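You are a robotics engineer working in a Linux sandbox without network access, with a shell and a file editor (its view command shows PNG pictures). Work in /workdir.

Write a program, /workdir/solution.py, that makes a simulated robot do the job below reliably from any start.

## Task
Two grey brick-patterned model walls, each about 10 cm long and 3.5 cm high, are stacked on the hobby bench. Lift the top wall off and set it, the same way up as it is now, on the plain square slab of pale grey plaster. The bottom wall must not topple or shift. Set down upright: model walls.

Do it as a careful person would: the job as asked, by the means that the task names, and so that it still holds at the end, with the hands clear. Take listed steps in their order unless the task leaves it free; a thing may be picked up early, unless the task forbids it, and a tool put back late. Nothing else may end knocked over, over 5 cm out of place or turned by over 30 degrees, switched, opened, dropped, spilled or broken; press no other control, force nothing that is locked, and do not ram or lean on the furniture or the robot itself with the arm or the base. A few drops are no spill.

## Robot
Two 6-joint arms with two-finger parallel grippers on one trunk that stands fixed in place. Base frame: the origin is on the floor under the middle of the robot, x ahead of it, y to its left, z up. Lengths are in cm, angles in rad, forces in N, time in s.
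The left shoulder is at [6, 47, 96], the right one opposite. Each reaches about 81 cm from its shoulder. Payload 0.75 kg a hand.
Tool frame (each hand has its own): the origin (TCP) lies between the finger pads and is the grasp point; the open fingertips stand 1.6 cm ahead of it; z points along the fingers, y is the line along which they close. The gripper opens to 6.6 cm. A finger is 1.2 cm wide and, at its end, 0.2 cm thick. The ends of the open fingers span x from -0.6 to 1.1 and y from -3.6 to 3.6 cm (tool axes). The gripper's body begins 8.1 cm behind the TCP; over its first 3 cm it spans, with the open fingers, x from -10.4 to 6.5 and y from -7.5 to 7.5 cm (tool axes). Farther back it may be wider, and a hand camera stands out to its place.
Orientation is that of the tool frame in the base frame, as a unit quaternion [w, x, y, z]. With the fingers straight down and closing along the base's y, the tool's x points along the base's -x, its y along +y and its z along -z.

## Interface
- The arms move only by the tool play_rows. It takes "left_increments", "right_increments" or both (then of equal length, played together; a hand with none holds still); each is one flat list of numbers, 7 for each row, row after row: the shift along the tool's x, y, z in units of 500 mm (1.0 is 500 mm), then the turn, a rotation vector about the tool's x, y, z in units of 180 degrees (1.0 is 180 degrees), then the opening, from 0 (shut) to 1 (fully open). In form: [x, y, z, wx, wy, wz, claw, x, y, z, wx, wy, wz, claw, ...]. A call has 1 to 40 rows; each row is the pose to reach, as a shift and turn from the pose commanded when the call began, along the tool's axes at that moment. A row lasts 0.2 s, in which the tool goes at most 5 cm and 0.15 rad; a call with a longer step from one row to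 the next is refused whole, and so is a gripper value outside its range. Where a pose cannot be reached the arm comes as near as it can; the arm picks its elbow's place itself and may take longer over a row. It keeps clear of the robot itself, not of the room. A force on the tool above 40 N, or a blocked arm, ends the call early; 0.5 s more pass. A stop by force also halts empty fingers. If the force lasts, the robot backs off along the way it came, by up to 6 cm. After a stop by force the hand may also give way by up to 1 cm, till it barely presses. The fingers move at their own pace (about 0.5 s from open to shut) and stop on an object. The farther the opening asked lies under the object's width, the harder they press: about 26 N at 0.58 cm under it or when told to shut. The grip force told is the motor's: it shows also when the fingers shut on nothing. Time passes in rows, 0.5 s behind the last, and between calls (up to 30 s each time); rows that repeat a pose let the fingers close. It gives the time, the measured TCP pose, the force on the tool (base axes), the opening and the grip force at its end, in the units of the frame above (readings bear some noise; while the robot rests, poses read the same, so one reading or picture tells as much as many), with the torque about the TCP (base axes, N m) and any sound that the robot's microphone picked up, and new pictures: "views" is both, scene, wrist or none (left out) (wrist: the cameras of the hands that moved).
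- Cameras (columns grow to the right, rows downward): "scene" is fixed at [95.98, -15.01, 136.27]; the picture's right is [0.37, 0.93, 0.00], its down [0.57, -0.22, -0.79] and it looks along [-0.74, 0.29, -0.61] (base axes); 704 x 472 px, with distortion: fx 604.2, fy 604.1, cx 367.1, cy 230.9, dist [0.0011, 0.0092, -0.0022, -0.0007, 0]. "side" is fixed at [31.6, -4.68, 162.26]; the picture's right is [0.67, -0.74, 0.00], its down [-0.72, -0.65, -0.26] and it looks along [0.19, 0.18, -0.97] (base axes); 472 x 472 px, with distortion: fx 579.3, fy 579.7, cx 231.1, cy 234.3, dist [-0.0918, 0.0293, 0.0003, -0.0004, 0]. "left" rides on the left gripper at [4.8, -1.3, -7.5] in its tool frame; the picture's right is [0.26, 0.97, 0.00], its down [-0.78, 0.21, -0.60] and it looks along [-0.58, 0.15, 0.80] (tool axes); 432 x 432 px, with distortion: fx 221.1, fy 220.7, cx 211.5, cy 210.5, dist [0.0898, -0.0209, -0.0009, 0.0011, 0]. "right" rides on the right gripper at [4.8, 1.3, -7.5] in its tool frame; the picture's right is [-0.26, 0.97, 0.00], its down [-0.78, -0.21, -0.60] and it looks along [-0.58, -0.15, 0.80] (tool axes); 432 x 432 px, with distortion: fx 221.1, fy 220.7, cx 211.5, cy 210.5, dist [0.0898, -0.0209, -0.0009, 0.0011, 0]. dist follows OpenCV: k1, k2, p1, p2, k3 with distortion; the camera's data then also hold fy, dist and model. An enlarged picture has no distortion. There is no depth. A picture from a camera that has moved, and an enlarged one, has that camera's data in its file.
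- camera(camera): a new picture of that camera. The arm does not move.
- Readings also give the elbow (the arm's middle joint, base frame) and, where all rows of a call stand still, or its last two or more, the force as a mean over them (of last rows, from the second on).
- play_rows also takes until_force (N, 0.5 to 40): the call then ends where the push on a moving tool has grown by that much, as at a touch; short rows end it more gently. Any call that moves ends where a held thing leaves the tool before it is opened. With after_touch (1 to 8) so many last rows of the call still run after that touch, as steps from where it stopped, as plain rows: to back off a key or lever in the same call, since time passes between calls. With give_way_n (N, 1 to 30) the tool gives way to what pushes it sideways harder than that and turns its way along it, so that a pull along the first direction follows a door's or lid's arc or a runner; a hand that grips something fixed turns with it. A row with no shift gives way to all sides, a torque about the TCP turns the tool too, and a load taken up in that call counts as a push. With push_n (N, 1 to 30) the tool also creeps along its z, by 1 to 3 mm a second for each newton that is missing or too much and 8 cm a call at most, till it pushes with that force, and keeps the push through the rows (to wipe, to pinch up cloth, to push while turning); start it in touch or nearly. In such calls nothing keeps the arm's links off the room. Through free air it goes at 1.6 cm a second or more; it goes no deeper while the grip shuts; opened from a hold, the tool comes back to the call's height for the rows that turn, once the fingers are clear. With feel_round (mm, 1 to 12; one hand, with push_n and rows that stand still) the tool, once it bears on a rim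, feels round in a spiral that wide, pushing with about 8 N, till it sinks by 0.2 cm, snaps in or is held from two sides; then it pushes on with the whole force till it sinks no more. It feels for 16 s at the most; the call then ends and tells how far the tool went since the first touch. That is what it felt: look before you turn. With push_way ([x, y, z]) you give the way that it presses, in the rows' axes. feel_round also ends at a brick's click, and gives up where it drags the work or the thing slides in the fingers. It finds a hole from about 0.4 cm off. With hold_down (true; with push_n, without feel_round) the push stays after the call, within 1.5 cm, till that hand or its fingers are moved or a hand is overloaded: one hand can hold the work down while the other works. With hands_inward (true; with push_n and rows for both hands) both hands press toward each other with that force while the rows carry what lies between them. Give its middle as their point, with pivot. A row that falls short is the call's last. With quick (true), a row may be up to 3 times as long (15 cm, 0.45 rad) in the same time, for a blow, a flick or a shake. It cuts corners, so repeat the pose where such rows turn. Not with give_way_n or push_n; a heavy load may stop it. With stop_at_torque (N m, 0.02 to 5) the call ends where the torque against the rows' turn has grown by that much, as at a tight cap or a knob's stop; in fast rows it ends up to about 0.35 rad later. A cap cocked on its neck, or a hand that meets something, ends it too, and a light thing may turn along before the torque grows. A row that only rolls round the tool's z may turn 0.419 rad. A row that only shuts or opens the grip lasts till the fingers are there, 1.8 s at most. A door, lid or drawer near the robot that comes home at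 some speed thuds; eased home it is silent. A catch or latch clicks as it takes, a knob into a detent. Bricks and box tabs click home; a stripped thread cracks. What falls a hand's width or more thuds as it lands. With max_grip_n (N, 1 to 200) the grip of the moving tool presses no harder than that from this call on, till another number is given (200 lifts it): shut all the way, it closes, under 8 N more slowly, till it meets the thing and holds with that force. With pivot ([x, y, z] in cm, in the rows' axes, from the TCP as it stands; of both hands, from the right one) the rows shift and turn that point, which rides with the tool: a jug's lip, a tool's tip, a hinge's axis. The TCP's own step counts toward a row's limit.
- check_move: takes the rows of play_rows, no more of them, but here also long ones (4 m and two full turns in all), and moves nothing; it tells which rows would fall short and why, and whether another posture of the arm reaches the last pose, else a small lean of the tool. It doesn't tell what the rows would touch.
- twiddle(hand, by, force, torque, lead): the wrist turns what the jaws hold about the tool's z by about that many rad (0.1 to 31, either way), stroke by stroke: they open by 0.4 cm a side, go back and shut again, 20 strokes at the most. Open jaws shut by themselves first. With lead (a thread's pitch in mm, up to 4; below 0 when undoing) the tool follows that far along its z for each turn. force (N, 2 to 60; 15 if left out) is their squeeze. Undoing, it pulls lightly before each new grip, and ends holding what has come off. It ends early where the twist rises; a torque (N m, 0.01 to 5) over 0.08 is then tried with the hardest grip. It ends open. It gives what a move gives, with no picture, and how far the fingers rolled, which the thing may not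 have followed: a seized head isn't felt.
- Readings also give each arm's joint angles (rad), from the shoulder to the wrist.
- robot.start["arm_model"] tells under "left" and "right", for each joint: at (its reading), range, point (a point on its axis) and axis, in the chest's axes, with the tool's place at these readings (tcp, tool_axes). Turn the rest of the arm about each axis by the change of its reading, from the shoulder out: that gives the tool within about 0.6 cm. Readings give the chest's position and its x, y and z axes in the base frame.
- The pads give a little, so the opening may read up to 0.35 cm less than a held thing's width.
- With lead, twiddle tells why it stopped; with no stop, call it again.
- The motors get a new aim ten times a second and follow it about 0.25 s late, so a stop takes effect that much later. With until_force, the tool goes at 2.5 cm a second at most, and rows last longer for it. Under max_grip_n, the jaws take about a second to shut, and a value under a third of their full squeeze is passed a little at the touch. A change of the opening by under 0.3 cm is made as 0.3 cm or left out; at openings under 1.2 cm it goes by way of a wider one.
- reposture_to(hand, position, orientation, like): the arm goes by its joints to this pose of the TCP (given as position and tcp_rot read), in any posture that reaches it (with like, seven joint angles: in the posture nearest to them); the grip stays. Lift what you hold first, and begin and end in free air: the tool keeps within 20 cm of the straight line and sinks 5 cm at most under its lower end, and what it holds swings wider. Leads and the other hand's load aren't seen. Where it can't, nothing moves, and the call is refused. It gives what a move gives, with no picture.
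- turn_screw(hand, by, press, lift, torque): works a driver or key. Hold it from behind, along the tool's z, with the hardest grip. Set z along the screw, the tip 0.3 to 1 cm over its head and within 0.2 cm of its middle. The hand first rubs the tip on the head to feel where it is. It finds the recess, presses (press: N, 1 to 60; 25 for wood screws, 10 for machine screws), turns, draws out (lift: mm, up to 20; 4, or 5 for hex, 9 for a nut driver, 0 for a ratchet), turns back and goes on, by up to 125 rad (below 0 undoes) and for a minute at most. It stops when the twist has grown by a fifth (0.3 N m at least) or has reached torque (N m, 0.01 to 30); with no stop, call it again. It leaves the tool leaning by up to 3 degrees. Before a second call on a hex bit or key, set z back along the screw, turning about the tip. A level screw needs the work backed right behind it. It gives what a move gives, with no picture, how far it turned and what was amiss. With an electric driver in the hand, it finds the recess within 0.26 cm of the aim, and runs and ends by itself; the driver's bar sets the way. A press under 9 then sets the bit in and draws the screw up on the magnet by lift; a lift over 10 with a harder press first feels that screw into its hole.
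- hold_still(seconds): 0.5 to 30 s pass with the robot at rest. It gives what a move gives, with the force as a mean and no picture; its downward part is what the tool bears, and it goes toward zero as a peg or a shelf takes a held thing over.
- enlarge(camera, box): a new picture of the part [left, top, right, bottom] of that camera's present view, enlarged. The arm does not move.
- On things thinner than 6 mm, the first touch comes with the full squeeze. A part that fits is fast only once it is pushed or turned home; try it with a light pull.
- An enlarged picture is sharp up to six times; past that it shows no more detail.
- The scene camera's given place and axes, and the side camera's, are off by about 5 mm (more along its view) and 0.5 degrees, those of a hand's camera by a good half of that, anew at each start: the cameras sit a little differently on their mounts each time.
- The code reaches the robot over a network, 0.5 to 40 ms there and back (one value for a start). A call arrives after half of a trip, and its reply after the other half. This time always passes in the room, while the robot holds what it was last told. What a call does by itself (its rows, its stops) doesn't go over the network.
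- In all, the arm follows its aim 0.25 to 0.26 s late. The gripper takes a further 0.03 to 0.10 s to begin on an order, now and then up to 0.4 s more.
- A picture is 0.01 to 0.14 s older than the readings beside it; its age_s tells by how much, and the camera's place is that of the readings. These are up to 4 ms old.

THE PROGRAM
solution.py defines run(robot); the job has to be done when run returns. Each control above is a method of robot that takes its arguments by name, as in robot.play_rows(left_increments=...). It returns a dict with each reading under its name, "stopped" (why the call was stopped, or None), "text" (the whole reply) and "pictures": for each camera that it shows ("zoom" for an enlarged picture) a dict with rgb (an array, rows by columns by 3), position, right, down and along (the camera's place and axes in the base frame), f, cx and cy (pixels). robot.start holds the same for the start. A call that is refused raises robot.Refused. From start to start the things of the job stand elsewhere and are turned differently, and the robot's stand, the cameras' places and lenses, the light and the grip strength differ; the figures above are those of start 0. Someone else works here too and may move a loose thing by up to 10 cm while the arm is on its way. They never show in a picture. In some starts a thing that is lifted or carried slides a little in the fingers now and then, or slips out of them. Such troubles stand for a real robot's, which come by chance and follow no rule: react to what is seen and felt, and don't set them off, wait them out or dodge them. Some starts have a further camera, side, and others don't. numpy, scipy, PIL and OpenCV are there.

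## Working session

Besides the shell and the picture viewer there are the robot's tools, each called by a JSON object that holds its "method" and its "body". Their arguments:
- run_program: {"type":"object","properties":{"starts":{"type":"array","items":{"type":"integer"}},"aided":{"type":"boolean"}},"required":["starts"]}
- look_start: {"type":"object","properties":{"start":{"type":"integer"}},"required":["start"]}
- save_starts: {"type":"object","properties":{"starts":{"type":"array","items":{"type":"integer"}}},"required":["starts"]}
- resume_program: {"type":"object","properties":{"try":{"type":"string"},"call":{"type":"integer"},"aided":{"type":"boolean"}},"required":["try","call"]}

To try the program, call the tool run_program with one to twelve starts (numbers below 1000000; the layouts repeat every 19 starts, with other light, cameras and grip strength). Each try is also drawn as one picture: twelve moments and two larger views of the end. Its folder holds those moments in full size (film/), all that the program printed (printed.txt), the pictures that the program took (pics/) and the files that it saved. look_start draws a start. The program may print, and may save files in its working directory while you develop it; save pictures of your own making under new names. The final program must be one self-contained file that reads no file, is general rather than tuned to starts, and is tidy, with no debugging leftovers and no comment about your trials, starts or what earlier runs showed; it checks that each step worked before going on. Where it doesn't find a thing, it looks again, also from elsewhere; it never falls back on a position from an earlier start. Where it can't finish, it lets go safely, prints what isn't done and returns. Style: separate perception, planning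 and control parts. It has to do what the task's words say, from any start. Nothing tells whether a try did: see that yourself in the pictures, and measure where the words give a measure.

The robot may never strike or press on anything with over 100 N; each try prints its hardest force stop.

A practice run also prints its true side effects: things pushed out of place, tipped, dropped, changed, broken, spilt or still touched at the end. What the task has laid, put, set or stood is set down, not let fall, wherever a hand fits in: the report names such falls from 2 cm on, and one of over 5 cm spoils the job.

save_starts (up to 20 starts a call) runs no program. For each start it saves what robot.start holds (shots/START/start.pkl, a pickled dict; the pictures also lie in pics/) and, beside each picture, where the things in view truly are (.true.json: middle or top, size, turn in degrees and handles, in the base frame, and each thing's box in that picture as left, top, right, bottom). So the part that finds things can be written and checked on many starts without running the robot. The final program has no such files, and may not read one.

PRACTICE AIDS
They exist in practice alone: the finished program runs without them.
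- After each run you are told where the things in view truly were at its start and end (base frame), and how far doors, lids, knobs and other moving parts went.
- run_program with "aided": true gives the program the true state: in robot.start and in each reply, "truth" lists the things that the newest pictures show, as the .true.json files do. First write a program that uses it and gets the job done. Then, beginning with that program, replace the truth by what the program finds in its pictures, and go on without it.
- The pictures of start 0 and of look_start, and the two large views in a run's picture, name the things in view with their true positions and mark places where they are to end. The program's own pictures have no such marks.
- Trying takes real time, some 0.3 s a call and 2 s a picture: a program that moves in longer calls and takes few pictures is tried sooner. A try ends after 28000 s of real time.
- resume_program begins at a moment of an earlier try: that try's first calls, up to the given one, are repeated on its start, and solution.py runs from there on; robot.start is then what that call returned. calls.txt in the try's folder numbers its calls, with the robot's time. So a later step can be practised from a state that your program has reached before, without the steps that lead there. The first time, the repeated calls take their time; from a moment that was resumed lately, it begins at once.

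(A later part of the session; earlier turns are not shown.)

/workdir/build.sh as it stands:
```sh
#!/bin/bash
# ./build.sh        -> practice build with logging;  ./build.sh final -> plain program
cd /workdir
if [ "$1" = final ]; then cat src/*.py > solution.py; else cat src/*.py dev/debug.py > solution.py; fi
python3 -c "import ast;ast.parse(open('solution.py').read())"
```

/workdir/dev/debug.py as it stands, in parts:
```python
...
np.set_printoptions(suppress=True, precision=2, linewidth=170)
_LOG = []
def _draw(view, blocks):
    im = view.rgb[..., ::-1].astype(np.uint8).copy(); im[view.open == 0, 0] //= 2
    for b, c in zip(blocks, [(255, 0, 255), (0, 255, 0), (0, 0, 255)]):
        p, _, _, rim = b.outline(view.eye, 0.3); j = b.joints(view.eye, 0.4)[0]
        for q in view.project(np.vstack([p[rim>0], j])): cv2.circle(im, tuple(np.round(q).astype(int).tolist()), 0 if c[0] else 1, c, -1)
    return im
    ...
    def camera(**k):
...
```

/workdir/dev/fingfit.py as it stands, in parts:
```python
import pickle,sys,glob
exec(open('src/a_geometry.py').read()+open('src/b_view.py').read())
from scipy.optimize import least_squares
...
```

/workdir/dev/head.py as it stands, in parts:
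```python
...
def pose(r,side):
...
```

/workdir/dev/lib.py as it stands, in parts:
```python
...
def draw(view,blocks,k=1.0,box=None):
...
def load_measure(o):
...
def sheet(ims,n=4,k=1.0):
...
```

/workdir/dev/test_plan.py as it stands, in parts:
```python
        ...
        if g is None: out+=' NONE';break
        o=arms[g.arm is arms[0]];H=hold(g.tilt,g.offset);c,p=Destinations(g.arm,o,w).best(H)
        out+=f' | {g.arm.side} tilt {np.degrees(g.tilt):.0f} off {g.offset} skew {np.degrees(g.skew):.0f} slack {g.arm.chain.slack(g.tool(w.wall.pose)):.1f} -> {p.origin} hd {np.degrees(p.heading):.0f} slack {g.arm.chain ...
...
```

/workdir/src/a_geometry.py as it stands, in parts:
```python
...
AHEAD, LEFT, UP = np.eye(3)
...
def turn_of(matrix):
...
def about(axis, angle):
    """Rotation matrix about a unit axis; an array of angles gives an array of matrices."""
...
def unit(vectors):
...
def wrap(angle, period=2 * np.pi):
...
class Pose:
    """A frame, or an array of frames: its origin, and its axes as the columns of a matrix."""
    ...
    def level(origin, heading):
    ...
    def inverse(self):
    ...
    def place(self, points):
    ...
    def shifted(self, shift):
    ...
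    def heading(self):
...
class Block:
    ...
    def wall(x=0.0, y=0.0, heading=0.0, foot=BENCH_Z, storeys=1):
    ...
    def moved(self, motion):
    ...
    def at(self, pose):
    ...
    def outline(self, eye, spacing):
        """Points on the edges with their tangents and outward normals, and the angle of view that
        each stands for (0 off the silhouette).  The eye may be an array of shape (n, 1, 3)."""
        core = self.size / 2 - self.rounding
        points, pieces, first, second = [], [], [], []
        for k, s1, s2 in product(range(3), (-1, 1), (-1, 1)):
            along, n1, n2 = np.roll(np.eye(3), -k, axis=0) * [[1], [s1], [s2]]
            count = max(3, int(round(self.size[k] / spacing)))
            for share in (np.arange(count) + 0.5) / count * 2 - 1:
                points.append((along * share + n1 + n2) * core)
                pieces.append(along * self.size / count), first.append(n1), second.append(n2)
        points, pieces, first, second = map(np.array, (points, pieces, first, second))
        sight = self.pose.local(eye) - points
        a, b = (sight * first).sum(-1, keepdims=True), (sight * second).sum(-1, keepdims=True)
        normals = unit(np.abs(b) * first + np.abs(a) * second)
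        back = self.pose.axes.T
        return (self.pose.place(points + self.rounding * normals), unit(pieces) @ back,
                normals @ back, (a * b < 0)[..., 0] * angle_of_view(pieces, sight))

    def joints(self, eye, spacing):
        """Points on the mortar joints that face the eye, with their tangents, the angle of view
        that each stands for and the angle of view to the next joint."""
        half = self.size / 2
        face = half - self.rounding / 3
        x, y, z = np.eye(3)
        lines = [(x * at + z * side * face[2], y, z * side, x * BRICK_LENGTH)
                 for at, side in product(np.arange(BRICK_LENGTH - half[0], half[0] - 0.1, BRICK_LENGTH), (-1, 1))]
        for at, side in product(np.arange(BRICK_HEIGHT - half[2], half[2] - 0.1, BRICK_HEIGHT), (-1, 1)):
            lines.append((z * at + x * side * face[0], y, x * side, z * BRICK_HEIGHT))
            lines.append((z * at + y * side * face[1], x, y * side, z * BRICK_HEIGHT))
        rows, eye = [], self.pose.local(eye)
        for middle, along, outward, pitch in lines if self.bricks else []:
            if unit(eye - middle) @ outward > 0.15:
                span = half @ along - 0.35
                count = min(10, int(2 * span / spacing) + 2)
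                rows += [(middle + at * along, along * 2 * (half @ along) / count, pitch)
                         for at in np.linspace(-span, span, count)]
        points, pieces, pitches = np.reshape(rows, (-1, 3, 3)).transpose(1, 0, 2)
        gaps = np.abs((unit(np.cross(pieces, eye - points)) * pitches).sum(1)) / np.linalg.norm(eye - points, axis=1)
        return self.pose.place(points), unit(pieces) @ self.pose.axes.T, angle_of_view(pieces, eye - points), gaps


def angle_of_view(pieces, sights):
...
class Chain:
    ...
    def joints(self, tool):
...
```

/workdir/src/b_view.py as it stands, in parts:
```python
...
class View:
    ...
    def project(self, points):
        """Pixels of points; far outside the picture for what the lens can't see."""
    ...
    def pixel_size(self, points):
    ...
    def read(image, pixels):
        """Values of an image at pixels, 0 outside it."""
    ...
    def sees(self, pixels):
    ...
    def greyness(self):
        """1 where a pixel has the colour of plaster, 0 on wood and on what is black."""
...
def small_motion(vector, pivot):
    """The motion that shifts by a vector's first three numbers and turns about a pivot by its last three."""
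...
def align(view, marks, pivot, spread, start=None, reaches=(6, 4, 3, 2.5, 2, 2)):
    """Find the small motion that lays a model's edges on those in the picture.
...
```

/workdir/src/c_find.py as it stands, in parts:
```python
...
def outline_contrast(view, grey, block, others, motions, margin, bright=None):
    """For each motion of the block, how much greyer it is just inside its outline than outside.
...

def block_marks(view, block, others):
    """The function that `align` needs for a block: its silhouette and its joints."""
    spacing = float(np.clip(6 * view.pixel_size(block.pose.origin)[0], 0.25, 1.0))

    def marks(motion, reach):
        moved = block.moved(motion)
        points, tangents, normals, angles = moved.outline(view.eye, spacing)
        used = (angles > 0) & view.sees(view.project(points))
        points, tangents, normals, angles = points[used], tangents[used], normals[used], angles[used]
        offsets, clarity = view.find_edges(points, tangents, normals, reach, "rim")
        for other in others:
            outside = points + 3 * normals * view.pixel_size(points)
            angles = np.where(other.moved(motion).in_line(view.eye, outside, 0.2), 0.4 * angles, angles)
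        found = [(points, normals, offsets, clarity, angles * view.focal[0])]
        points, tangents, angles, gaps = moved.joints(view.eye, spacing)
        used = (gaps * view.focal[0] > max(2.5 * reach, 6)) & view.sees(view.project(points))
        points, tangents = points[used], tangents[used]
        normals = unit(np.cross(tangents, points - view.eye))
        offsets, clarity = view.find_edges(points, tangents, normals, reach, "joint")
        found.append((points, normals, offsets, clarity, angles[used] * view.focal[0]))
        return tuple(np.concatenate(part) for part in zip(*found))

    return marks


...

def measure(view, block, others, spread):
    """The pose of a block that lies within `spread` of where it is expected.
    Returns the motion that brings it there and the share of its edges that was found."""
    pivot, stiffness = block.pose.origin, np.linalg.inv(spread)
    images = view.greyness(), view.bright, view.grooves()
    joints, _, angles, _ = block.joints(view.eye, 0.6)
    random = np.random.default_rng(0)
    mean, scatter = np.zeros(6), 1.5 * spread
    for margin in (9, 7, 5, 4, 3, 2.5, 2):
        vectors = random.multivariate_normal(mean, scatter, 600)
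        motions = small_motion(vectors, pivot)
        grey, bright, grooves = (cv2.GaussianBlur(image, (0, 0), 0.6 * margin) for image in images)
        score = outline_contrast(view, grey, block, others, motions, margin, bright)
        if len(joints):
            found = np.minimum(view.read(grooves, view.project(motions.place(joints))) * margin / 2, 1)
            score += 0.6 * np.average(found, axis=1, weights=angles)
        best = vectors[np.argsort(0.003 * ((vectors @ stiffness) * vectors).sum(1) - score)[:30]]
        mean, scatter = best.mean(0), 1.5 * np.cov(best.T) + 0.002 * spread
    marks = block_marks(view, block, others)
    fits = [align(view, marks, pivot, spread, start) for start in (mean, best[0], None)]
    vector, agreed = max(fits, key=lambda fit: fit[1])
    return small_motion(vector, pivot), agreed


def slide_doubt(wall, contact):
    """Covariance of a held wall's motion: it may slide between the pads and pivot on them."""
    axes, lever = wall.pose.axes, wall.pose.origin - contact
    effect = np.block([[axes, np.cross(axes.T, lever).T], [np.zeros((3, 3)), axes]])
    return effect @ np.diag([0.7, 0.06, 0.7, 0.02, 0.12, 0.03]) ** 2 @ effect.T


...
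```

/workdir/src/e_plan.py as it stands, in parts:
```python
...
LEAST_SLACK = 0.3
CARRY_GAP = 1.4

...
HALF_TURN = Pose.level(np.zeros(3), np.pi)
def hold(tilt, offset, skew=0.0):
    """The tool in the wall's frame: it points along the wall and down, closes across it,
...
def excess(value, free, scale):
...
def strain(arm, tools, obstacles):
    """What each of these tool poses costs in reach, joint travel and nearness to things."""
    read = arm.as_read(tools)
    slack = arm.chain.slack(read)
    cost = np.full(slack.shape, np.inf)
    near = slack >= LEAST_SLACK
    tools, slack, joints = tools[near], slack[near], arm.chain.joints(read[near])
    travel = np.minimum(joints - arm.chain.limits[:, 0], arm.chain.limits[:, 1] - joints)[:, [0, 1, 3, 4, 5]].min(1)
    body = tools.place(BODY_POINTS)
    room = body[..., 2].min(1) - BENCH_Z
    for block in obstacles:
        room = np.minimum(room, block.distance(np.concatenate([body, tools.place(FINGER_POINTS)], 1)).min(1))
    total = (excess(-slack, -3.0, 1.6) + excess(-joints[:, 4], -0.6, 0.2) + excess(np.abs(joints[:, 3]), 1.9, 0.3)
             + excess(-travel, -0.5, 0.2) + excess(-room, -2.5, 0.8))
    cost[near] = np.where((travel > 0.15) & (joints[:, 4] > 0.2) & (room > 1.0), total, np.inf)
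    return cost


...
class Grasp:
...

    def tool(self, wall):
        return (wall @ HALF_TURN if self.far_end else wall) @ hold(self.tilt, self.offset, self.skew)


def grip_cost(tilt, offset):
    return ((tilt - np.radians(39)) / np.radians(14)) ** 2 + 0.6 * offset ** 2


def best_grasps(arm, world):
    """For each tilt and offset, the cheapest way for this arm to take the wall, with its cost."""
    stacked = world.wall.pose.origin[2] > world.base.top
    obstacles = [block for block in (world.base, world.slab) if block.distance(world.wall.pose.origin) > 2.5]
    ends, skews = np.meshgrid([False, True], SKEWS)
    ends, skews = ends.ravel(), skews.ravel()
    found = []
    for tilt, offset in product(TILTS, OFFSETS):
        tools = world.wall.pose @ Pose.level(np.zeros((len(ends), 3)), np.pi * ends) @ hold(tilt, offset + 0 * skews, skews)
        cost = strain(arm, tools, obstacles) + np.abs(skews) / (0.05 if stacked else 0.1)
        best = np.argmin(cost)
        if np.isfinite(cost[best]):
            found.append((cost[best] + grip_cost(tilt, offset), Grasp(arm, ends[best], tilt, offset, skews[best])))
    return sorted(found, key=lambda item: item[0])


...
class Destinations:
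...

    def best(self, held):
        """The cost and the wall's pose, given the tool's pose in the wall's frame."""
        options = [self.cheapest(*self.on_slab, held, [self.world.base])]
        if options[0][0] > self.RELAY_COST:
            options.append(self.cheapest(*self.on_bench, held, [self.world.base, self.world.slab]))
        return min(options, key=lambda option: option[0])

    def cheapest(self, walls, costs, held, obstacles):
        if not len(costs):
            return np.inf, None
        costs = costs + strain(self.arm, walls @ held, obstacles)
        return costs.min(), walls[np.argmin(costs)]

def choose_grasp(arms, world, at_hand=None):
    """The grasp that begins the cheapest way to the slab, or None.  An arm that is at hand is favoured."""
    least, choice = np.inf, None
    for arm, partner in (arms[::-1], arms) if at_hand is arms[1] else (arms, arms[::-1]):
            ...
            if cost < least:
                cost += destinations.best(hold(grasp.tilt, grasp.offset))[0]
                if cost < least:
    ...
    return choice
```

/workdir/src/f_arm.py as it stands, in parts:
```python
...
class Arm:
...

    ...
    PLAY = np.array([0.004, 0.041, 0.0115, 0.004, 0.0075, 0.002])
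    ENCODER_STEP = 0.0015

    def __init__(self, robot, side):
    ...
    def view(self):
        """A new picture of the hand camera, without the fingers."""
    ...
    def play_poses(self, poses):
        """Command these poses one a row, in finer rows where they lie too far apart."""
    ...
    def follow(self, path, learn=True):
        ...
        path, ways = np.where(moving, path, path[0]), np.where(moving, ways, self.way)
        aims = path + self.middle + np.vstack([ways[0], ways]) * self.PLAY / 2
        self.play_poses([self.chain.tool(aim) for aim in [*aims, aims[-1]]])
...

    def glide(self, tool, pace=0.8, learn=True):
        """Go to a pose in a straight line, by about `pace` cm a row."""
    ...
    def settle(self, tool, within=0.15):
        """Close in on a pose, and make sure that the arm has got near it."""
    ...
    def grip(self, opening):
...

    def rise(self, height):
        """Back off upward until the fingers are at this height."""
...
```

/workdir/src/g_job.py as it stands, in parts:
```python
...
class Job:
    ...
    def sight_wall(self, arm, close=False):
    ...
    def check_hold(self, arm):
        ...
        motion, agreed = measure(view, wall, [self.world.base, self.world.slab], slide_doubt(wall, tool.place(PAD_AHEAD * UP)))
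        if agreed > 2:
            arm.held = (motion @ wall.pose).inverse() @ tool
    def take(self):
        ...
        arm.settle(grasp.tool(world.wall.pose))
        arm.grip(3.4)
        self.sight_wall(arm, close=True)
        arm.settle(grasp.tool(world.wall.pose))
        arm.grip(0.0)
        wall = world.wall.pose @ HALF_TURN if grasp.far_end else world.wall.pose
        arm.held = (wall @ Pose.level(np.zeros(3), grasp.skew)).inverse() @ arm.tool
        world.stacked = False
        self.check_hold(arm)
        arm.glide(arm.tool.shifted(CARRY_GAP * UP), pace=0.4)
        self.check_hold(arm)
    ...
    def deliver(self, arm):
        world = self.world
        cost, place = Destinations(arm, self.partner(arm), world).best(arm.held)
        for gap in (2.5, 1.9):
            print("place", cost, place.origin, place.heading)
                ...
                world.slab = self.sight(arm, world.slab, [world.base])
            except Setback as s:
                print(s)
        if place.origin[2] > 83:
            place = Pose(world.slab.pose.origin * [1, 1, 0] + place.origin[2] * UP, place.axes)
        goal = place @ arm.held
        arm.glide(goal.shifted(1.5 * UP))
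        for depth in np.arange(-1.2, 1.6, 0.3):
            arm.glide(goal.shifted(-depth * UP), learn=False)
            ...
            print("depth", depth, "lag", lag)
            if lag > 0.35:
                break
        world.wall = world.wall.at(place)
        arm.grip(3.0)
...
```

View /workdir/v.png

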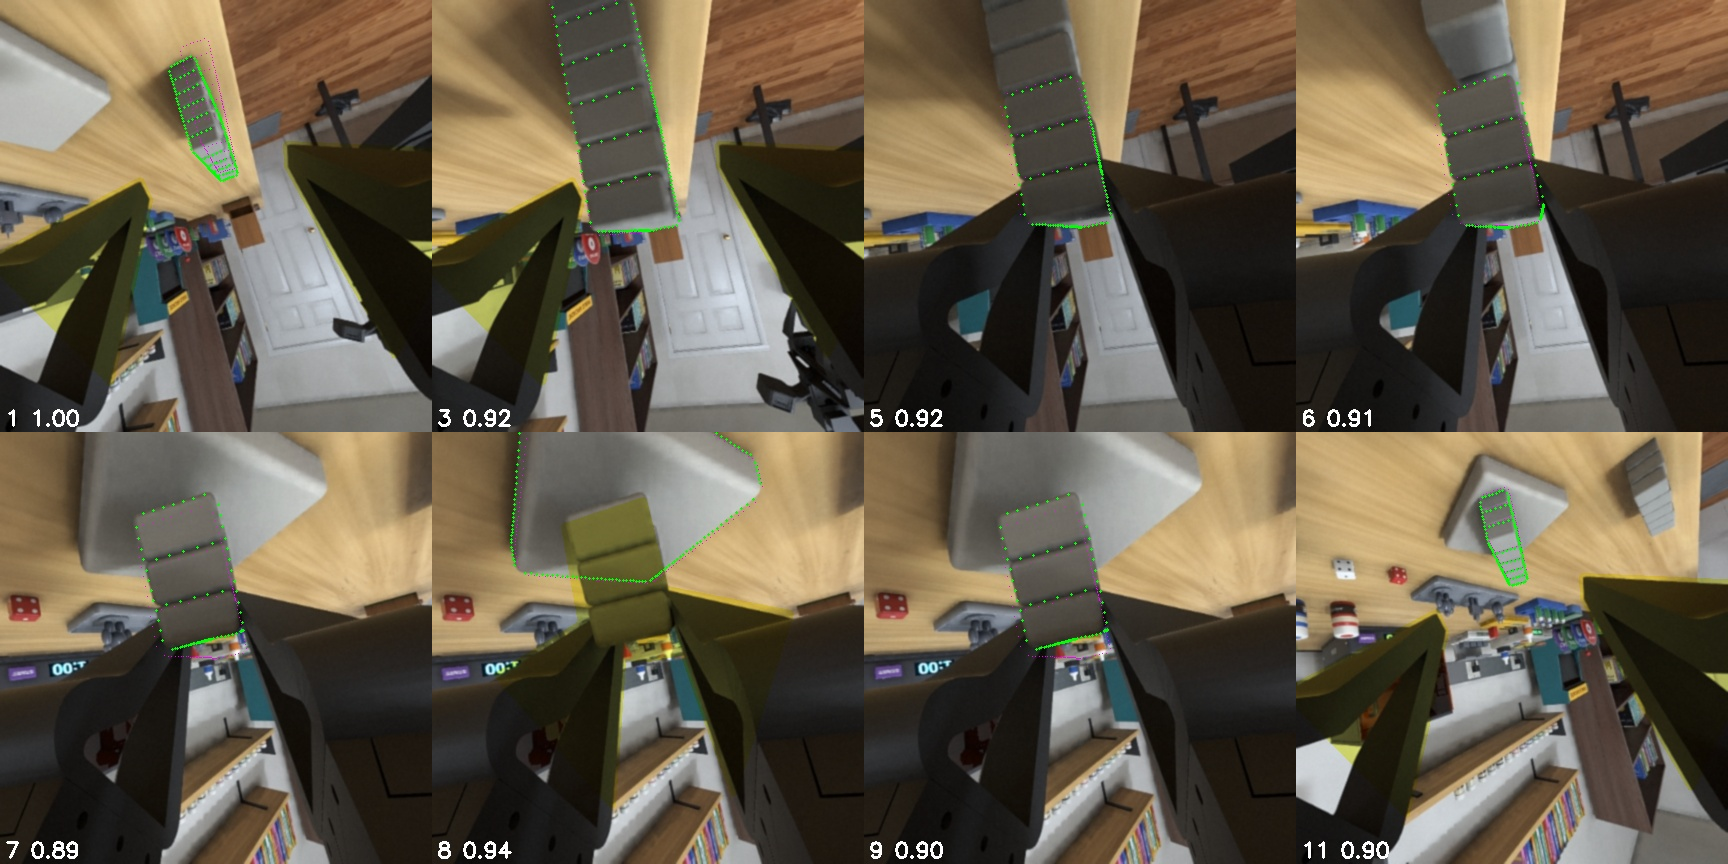

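```bash
cd /workdir && python3 - <<'EOF'
s=open('src/a_geometry.py').read()
s=s.replace('''        """Points on the mortar joints that face the eye, with their tangents, the angle of view
        that each stands for and the angle of view to the next joint."""''','''        """Points on the mortar joints that face the eye, with their tangents, the angle of view
        that each stands for and the step to the next joint."""''')
s=s.replace('''        gaps = np.abs((unit(np.cross(pieces, eye - points)) * pitches).sum(1)) / np.linalg.norm(eye - points, axis=1)
        return self.pose.place(points), unit(pieces) @ self.pose.axes.T, angle_of_view(pieces, eye - points), gaps
''','''        back = self.pose.axes.T
        return self.pose.place(points), unit(pieces) @ back, angle_of_view(pieces, eye - points), pitches @ back
''')
open('src/a_geometry.py','w').write(s)
s=open('src/c_find.py').read()
s=s.replace('''        points, tangents, angles, gaps = moved.joints(view.eye, spacing)
        used = (gaps * view.focal[0] > max(2.5 * reach, 6)) & view.sees(view.project(points))
        points, tangents = points[used], tangents[used]
        normals = unit(np.cross(tangents, points - view.eye))
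''','''        points, tangents, angles, pitches = moved.joints(view.eye, spacing)
        normals = unit(np.cross(tangents, points - view.eye))
        gaps = np.abs((normals * pitches).sum(1)) / view.pixel_size(points)[:, 0]
        used = (gaps > max(2.5 * reach, 6)) & view.sees(view.project(points))
        points, tangents, normals = points[used], tangents[used], normals[used]
''')
s=s.replace('''def block_marks(''','''def joint_contrast(view, grey, grooves, block, motions):
    """For each motion of the block, how clearly the picture shows grooves between plain grey bricks."""
    points, _, angles, pitches = block.joints(view.eye, 0.6)
    if not len(points):
        return 0.0
    on, before, after = (view.project(motions.place(points + share * pitches)) for share in (0.0, -0.5, 0.5))
    bricks = np.minimum(view.read(grey, before), view.read(grey, after))
    contrast = view.read(grooves, on) - np.maximum(view.read(grooves, before), view.read(grooves, after))
    return np.average(bricks * (0.2 + contrast), axis=1, weights=angles)


def block_marks(''')
a=s.index('def measure('); b=s.index('def slide_doubt')
s=s[:a]+'''def measure(view, block, others, spread):
    """The pose of a block that lies within `spread` of where it is expected.
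    Returns the motion that brings it there and the share of its edges that was found."""
    pivot, stiffness = block.pose.origin, np.linalg.inv(spread)
    images = view.greyness(), view.bright, view.grooves()

    def merit(vectors, margin):
        motions = small_motion(vectors, pivot)
        grey, bright, grooves = (cv2.GaussianBlur(image, (0, 0), 0.6 * margin) for image in images)
        return (outline_contrast(view, grey, block, others, motions, margin, bright)
                + joint_contrast(view, grey, np.minimum(grooves * margin / 2, 1), block, motions)
                - 0.006 * ((vectors @ stiffness) * vectors).sum(1))

    random = np.random.default_rng(0)
    mean, scatter = np.zeros(6), 1.5 * spread
    for margin in (9, 7, 5, 4, 3, 2.5, 2):
        vectors = random.multivariate_normal(mean, scatter, 800)
        best = vectors[np.argsort(-merit(vectors, margin))[:30]]
        mean, scatter = best.mean(0), 1.5 * np.cov(best.T) + 0.002 * spread
    marks = block_marks(view, block, others)
    vectors, agreed = map(np.array, zip(*(align(view, marks, pivot, spread, start) for start in (mean, best[0], None))))
    choice = np.argmax(agreed + merit(vectors, 2.5))
    return small_motion(vectors[choice], pivot), agreed[choice]


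'''+s[b:]
s=s.replace("[0.7, 0.06, 0.7, 0.02, 0.12, 0.03]","[0.5, 0.06, 0.6, 0.02, 0.12, 0.04]")
open('src/c_find.py','w').write(s)
EOF
cat > dev/t2.py <<'EOF'
exec(open('/workdir/dev/lib.py').read())
rng=np.random.default_rng(1);ims=[];bad=tot=0
for r in sys.argv[1:]:
  for o in pickle.load(open(f'{r}/log.pkl','rb')):
    if o['kind']=='measure':
        v,b,others,sp=load_measure(o)
        if not(v.open.all() or '007' in r and o['n'] in(5,6,7,9)) or o['n'] in (5,9,16,20): continue
        v.open[:]=1
        m,ag=measure(v,b,others,slide_doubt(b,b.pose.origin));ref=b.moved(m);rel=b.pose.inverse()@ref.pose;out=[]
        for k in range(4):
            p=ref.at(ref.pose@Pose(np.array([rng.normal(0,.4),0,rng.uniform(0,1.2)]),about(LEFT,rng.uniform(-.2,.2))))
            m2,ag2=measure(v,p,others,slide_doubt(p,p.pose.origin));e=ref.pose.inverse()@m2@p.pose
            out.append('%.1f/%.1f/%.0f(%.2f)'%(e.origin[0],e.origin[2],np.degrees(turn_of(e.axes)[1]),ag2));tot+=1;bad+=np.linalg.norm(e.origin)>.45
        print(r[5:],o['n'],'%.2f'%ag,rel.origin,np.degrees(turn_of(rel.axes)),'|',*out)
        ims.append(draw(v,[ref])[:288,72:360])
print(bad,tot);sheet(ims,6)
EOF
python3 dev/t2.py runs/007_start0 runs/008_start{0,1,2,6,7}
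```

```text
007_start0 6 0.71 [ 0.02 -0.04 -0.  ] [-0.17 -0.07 -0.55] | -0.0/0.0/-0(0.75) -0.0/0.0/0(0.75) -0.0/0.0/0(0.76) -0.0/0.0/0(0.77)
007_start0 7 0.79 [ 0.08  0.09 -1.58] [ 0.54  0.08 -0.76] | 0.0/-0.0/-0(0.78) 0.0/-0.0/-0(0.80) 0.0/-0.0/-0(0.79) 0.0/-0.0/-0(0.76)
008_start0 6 0.81 [-0.04  0.04  0.1 ] [-0.14 -0.01 -0.82] | -0.0/0.0/0(0.77) 0.0/-0.0/-0(0.78) 0.0/-0.0/-0(0.80) 0.0/-0.0/-0(0.80)
008_start0 7 0.76 [ 0.03  0.09 -0.43] [-0.48  1.86 -0.81] | 0.0/-0.0/-0(0.76) 0.0/-0.0/0(0.76) 0.0/-0.0/0(0.76) 0.0/-0.0/0(0.76)
008_start1 6 0.91 [-0.08  0.02  0.08] [-0.51 -0.04 -2.16] | -0.0/0.0/0(0.86) -0.0/0.0/0(0.86) 0.0/-0.0/0(0.87) -0.0/0.0/-0(0.86)
008_start1 7 0.89 [-0.08  0.01 -0.76] [ 0.03  7.6  -1.78] | 0.0/-0.0/0(0.89) -0.0/0.0/0(0.90) 0.0/-0.0/0(0.88) -0.0/-0.0/0(0.88)
008_start2 6 0.90 [-0.    0.01 -0.12] [-0.42  2.   -1.95] | 0.0/-0.0/-0(0.87) 0.0/-0.0/-0(0.85) 0.0/0.0/-0(0.85) 0.0/0.2/-2(0.82)
008_start2 7 0.88 [ 0.08  0.02 -0.12] [-0.48  1.84 -2.24] | 0.0/-0.0/-0(0.92) 0.0/0.0/-0(0.89) 0.0/-0.0/-0(0.89) 0.0/-0.0/-0(0.88)
008_start6 6 0.85 [ 0.21 -0.07 -0.21] [-0.21  2.4   0.25] | -0.1/0.3/-3(0.81) -0.2/0.3/-3(0.71) -0.1/0.2/-2(0.79) 0.0/0.0/-0(0.83)
008_start6 7 0.86 [ 0.11 -0.09  0.05] [ 0.3  -0.08  0.47] | -0.0/0.0/-0(0.86) -0.0/0.0/-0(0.85) -0.0/0.0/-0(0.87) -0.0/0.0/-0(0.85)
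008_start6 17 0.76 [0.02 0.02 0.03] [ 0.2   0.09 -0.83] | -0.0/0.0/-0(0.76) -0.0/0.0/-0(0.77) -0.0/0.0/-0(0.76) -0.0/0.0/0(0.76)
008_start6 18 0.63 [0.01 0.03 0.17] [ 0.1  -1.67 -0.93] | -0.0/0.0/0(0.60) -0.0/0.0/0(0.60) -0.0/0.0/0(0.62) -0.0/0.0/0(0.60)
008_start7 6 0.73 [ 0.33 -0.06  0.04] [0.54 0.21 6.25] | 0.0/0.1/-2(0.71) 0.0/0.2/-2(0.70) 0.0/0.1/-1(0.71) 0.0/0.0/-0(0.71)
008_start7 7 0.81 [ 0.42 -0.08 -0.01] [0.58 0.71 6.37] | 0.0/0.1/-1(0.83) 0.0/-0.0/0(0.80) 0.0/0.1/-1(0.80) 0.0/-0.0/0(0.81)
0 56
```

View /workdir/v.png

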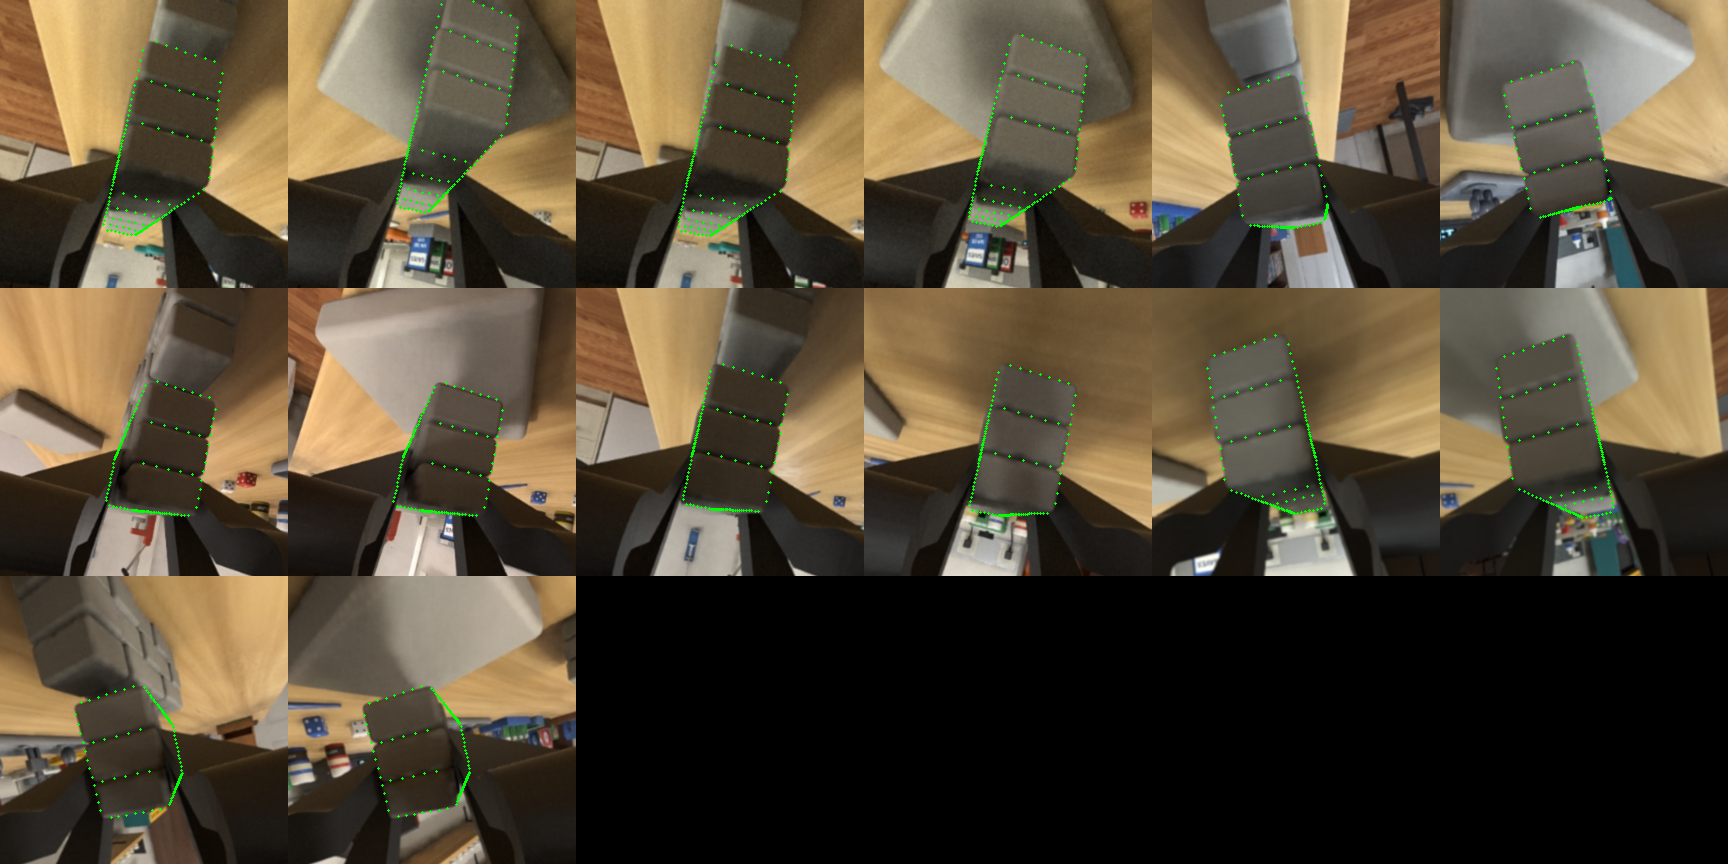

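```bash
cd /workdir && python3 - <<'EOF'
s=open('src/c_find.py').read()
s=s.replace("[0.5, 0.06, 0.6, 0.02, 0.12, 0.04]","[0.5, 0.06, 0.7, 0.015, 0.12, 0.015]")
open('src/c_find.py','w').write(s)
s=open('src/e_plan.py').read()
s=s.replace("excess(-slack, -3.0, 1.6)","excess(-slack, -2.0, 1.0)").replace("/ np.radians(14)) ** 2 + 0.6 * offset ** 2","/ np.radians(11)) ** 2 + 1.3 * offset ** 2").replace("(0.05 if stacked else 0.1)","(0.03 if stacked else 0.1)").replace("CARRY_GAP = 1.4","CARRY_GAP = 2.3")
s=s.replace('''    def best(self, held):
        """The cost and the wall's pose, given the tool's pose in the wall's frame."""
        options = [self.cheapest(*self.on_slab, held, [self.world.base])]
        if options[0][0] > self.RELAY_COST:
            options.append(self.cheapest(*self.on_bench, held, [self.world.base, self.world.slab]))
        return min(options, key=lambda option: option[0])

    def cheapest(self, walls, costs, held, obstacles):
        if not len(costs):
            return np.inf, None
        costs = costs + strain(self.arm, walls @ held, obstacles)
''','''    def best(self, held, heading):
        """The cost and the wall's pose, given the tool's pose in the wall's frame and the wall's heading."""
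        options = [self.cheapest(*self.on_slab, held, heading, [self.world.base])]
        if options[0][0] > self.RELAY_COST:
            options.append(self.cheapest(*self.on_bench, held, heading, [self.world.base, self.world.slab]))
        return min(options, key=lambda option: option[0])

    def cheapest(self, walls, costs, held, heading, obstacles):
        if not len(costs):
            return np.inf, None
        costs = costs + strain(self.arm, walls @ held, obstacles) + 0.6 * np.abs(wrap(walls.heading - heading))
''')
s=s.replace("cost += destinations.best(hold(grasp.tilt, grasp.offset))[0]","cost += destinations.best(hold(grasp.tilt, grasp.offset), grasp.squared(world.wall.pose).heading)[0]")
s=s.replace('''    def tool(self, wall):
        return (wall @ HALF_TURN if self.far_end else wall) @ hold(self.tilt, self.offset, self.skew)
''','''    def squared(self, wall):
        """The wall's frame once the fingers have closed on it, with x pointing away from the hand."""
        return wall @ Pose.level(np.zeros(3), np.pi * self.far_end + self.skew)

    def tool(self, wall):
        return (wall @ HALF_TURN if self.far_end else wall) @ hold(self.tilt, self.offset, self.skew)
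''')
open('src/e_plan.py','w').write(s)

s=open('src/f_arm.py').read()
s=s.replace('''    def rise(self''','''    def relax(self):
        """Stop pressing: aim the joints at where they are."""
        self.goal = self.joints
        self.play_poses([self.chain.tool(self.goal + self.middle)] * 2)

    def rise(self''')
s=s.replace("    ENCODER_STEP = 0.0015\n","    LOAD = np.array([0.0, 0.006, 0.001, 0.0, 0.001, 0.0])\n    ENCODER_STEP = 0.0015\n")
s=s.replace("aims = path + self.middle + np.vstack","aims = path + self.middle - (self.held is not None) * self.LOAD + np.vstack")
s=s.replace("    def glide(self, tool, pace=0.8, learn=True):","    def glide(self, tool, pace=0.8, learn=True):")
open('src/f_arm.py','w').write(s)

s=open('src/g_job.py').read()
s=s.replace("if agreed > 2:","if agreed > 0.55:")
s=s.replace('''        arm.grip(3.4)
        self.sight_wall(arm, close=True)
        arm.settle(grasp.tool(world.wall.pose))
''','''        arm.grip(3.2 + 4 * abs(grasp.skew))
''')
s=s.replace('''        wall = world.wall.pose @ HALF_TURN if grasp.far_end else world.wall.pose
        arm.held = (wall @ Pose.level(np.zeros(3), grasp.skew)).inverse() @ arm.tool
''','''        arm.held = grasp.squared(world.wall.pose).inverse() @ arm.tool
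''')
s=s.replace("        self.check_hold(arm)\n        arm.glide(arm.tool.shifted(CARRY_GAP * UP), pace=0.4)","        arm.glide(arm.tool.shifted(CARRY_GAP * UP), pace=0.5)")
s=s.replace(".best(arm.held)",".best(arm.held, (arm.tool @ arm.held.inverse()).heading)")
s=s.replace("for gap in (2.5, 1.9):","for gap in (2.5, 1.5):")
s=s.replace("arm.glide(goal.shifted(1.5 * UP))\n        for depth in np.arange(-1.2, 1.6, 0.3):","arm.glide(goal.shifted(1.0 * UP))\n        for depth in np.arange(-0.6, 1.9, 0.3):")
s=s.replace("            if lag > 0.35:\n                break\n","            if lag > 0.45:\n                break\n        arm.relax()\n")
s=s.replace('''    except Setback as s:
        print("setback", s)''','''    except Setback as s:
        print("setback", s)
        robot.hold_still(seconds=1)
        for c in ("scene", "left", "right"): robot.camera(camera=c)''')
open('src/g_job.py','w').write(s)
s=open('dev/debug.py').read()
s=s.replace("_LOG = []","""_LOG = []
import builtins
_TR = open("trace.txt", "w")
def print(*a):
    builtins.print(*a, file=_TR, flush=True)
    if not str(a[0]).startswith((" ", "depth", "place")): builtins.print(*a)""")
open('dev/debug.py','w').write(s)
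s=open('dev/test_plan.py').read().replace(".best(H)",".best(H,g.squared(w.wall.pose).heading)");open('dev/test_plan.py','w').write(s)
EOF
./build.sh; python3 dev/test_plan.py
```

```text
0 wall 54.7,15.0 slab [54.9  0.8] | left tilt 39 off 0.0 skew 0 slack 8.1 -> [54.9  0.8 83.6] hd -56 slack 6.1 c 0.9 0.0s
1 wall 51.9,5.0 slab [62.9 -4.4] | right tilt 45 off 0.7 skew 0 slack 1.9 -> [62.9 -4.4 83.6] hd 52 slack 4.4 c 1.9 0.2s
2 wall 61.7,15.0 slab [53.5  0.2] | left tilt 42 off 0.0 skew 0 slack 1.9 -> [53.5  0.2 83.6] hd -68 slack 6.5 c 0.7 0.0s
3 wall 58.0,11.2 slab [56.6 -2.8] | left tilt 42 off 0.0 skew 0 slack 4.0 -> [56.6 -2.8 83.6] hd -48 slack 3.6 c 2.1 0.1s
4 wall 58.0,7.0 slab [ 65.1 -11.2] | left tilt 36 off 0.7 skew 0 slack 1.7 -> [53.  -3.6 81.8] hd -80 slack 2.0 c 18.6 | right tilt 39 off 0.0 skew -2 slack 3.1 -> [ 65.1 -11.2  83.6] hd 32 slack 4.7 c 1.8 0.5s
5 wall 67.2,15.0 slab [58.6 -2.8] | left tilt 48 off 0.0 skew 19 slack 1.9 -> [58.6 -2.8 83.6] hd -60 slack 3.0 c 2.6 0.0s
6 wall 53.9,15.0 slab [ 55.9 -15.6] | left tilt 45 off 0.0 skew 0 slack 9.6 -> [54.  -3.6 81.8] hd -80 slack 2.7 c 17.3 | right tilt 42 off 0.0 skew -4 slack 3.1 -> [ 55.9 -15.6  83.6] hd 68 slack 12.3 c 0.5 0.5s
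7 wall 58.0,5.0 slab [63.1 -8.8] | right tilt 54 off 0.7 skew -19 slack 2.4 -> [63.1 -8.8 83.6] hd 60 slack 7.3 c 1.0 0.2s
8 wall 58.0,16.1 slab [65.9 -8. ] | left tilt 45 off 0.0 skew 0 slack 6.0 -> [54.  -3.6 81.8] hd -80 slack 2.8 c 18.8 | right tilt 42 off 0.0 skew -9 slack 4.1 -> [65.9 -8.  83.6] hd 40 slack 3.0 c 2.6 0.6s
9 wall 63.0,14.8 slab [ 60.6 -15.4] NONE 0.1s
10 wall 58.0,12.7 slab [ 58.1 -12.4] | left tilt 36 off 0.0 skew 0 slack 3.8 -> [53.   0.  81.8] hd -90 slack 2.2 c 17.0 | right tilt 42 off 0.0 skew 0 slack 3.2 -> [ 58.1 -12.4  83.6] hd 64 slack 9.7 c 0.4 0.4s
11 wall 58.0,23.7 slab [59.8  1.5] | left tilt 42 off 0.0 skew 0 slack 7.5 -> [59.8  1.5 83.6] hd -52 slack 3.8 c 1.9 0.0s
12 wall 58.0,3.4 slab [ 64.2 -19.3] | right tilt 51 off 0.7 skew -15 slack 2.0 -> [ 64.2 -19.3  83.6] hd 56 slack 10.2 c 0.3 0.2s
13 wall 58.0,5.0 slab [ 60.7 -20.2] | right tilt 54 off 0.7 skew -19 slack 2.4 -> [ 60.7 -20.2  83.6] hd 68 slack 11.5 c 0.1 0.2s
14 wall 53.9,10.0 slab [ 58.6 -10.6] | right tilt 54 off 0.7 skew -19 slack 2.3 -> [ 58.6 -10.6  83.6] hd 72 slack 9.7 c 0.6 0.2s
15 wall 58.0,12.8 slab [55.4  0. ] | left tilt 39 off 0.0 skew 0 slack 4.3 -> [55.4  0.  83.6] hd -56 slack 5.2 c 1.1 0.0s
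16 wall 63.1,10.0 slab [ 64.7 -19.4] | left tilt 48 off 0.7 skew 9 slack 2.0 -> [54.  -4.8 81.8] hd -80 slack 3.1 c 16.0 | right tilt 42 off 0.0 skew -2 slack 3.2 -> [ 64.7 -19.4  83.6] hd 52 slack 7.9 c 0.7 0.7s
17 wall 58.0,14.9 slab [ 64.3 -12.9] | left tilt 45 off 0.0 skew 0 slack 5.7 -> [53.  -4.8 81.8] hd -80 slack 2.8 c 15.8 | right tilt 39 off 0.0 skew 0 slack 3.3 -> [ 64.3 -12.9  83.6] hd 44 slack 5.7 c 1.2 0.7s
18 wall 53.7,10.0 slab [ 60.4 -13.8] | right tilt 60 off 0.7 skew -15 slack 2.8 -> [ 60.4 -13.8  83.6] hd 60 slack 12.7 c 0.2 0.2s
```

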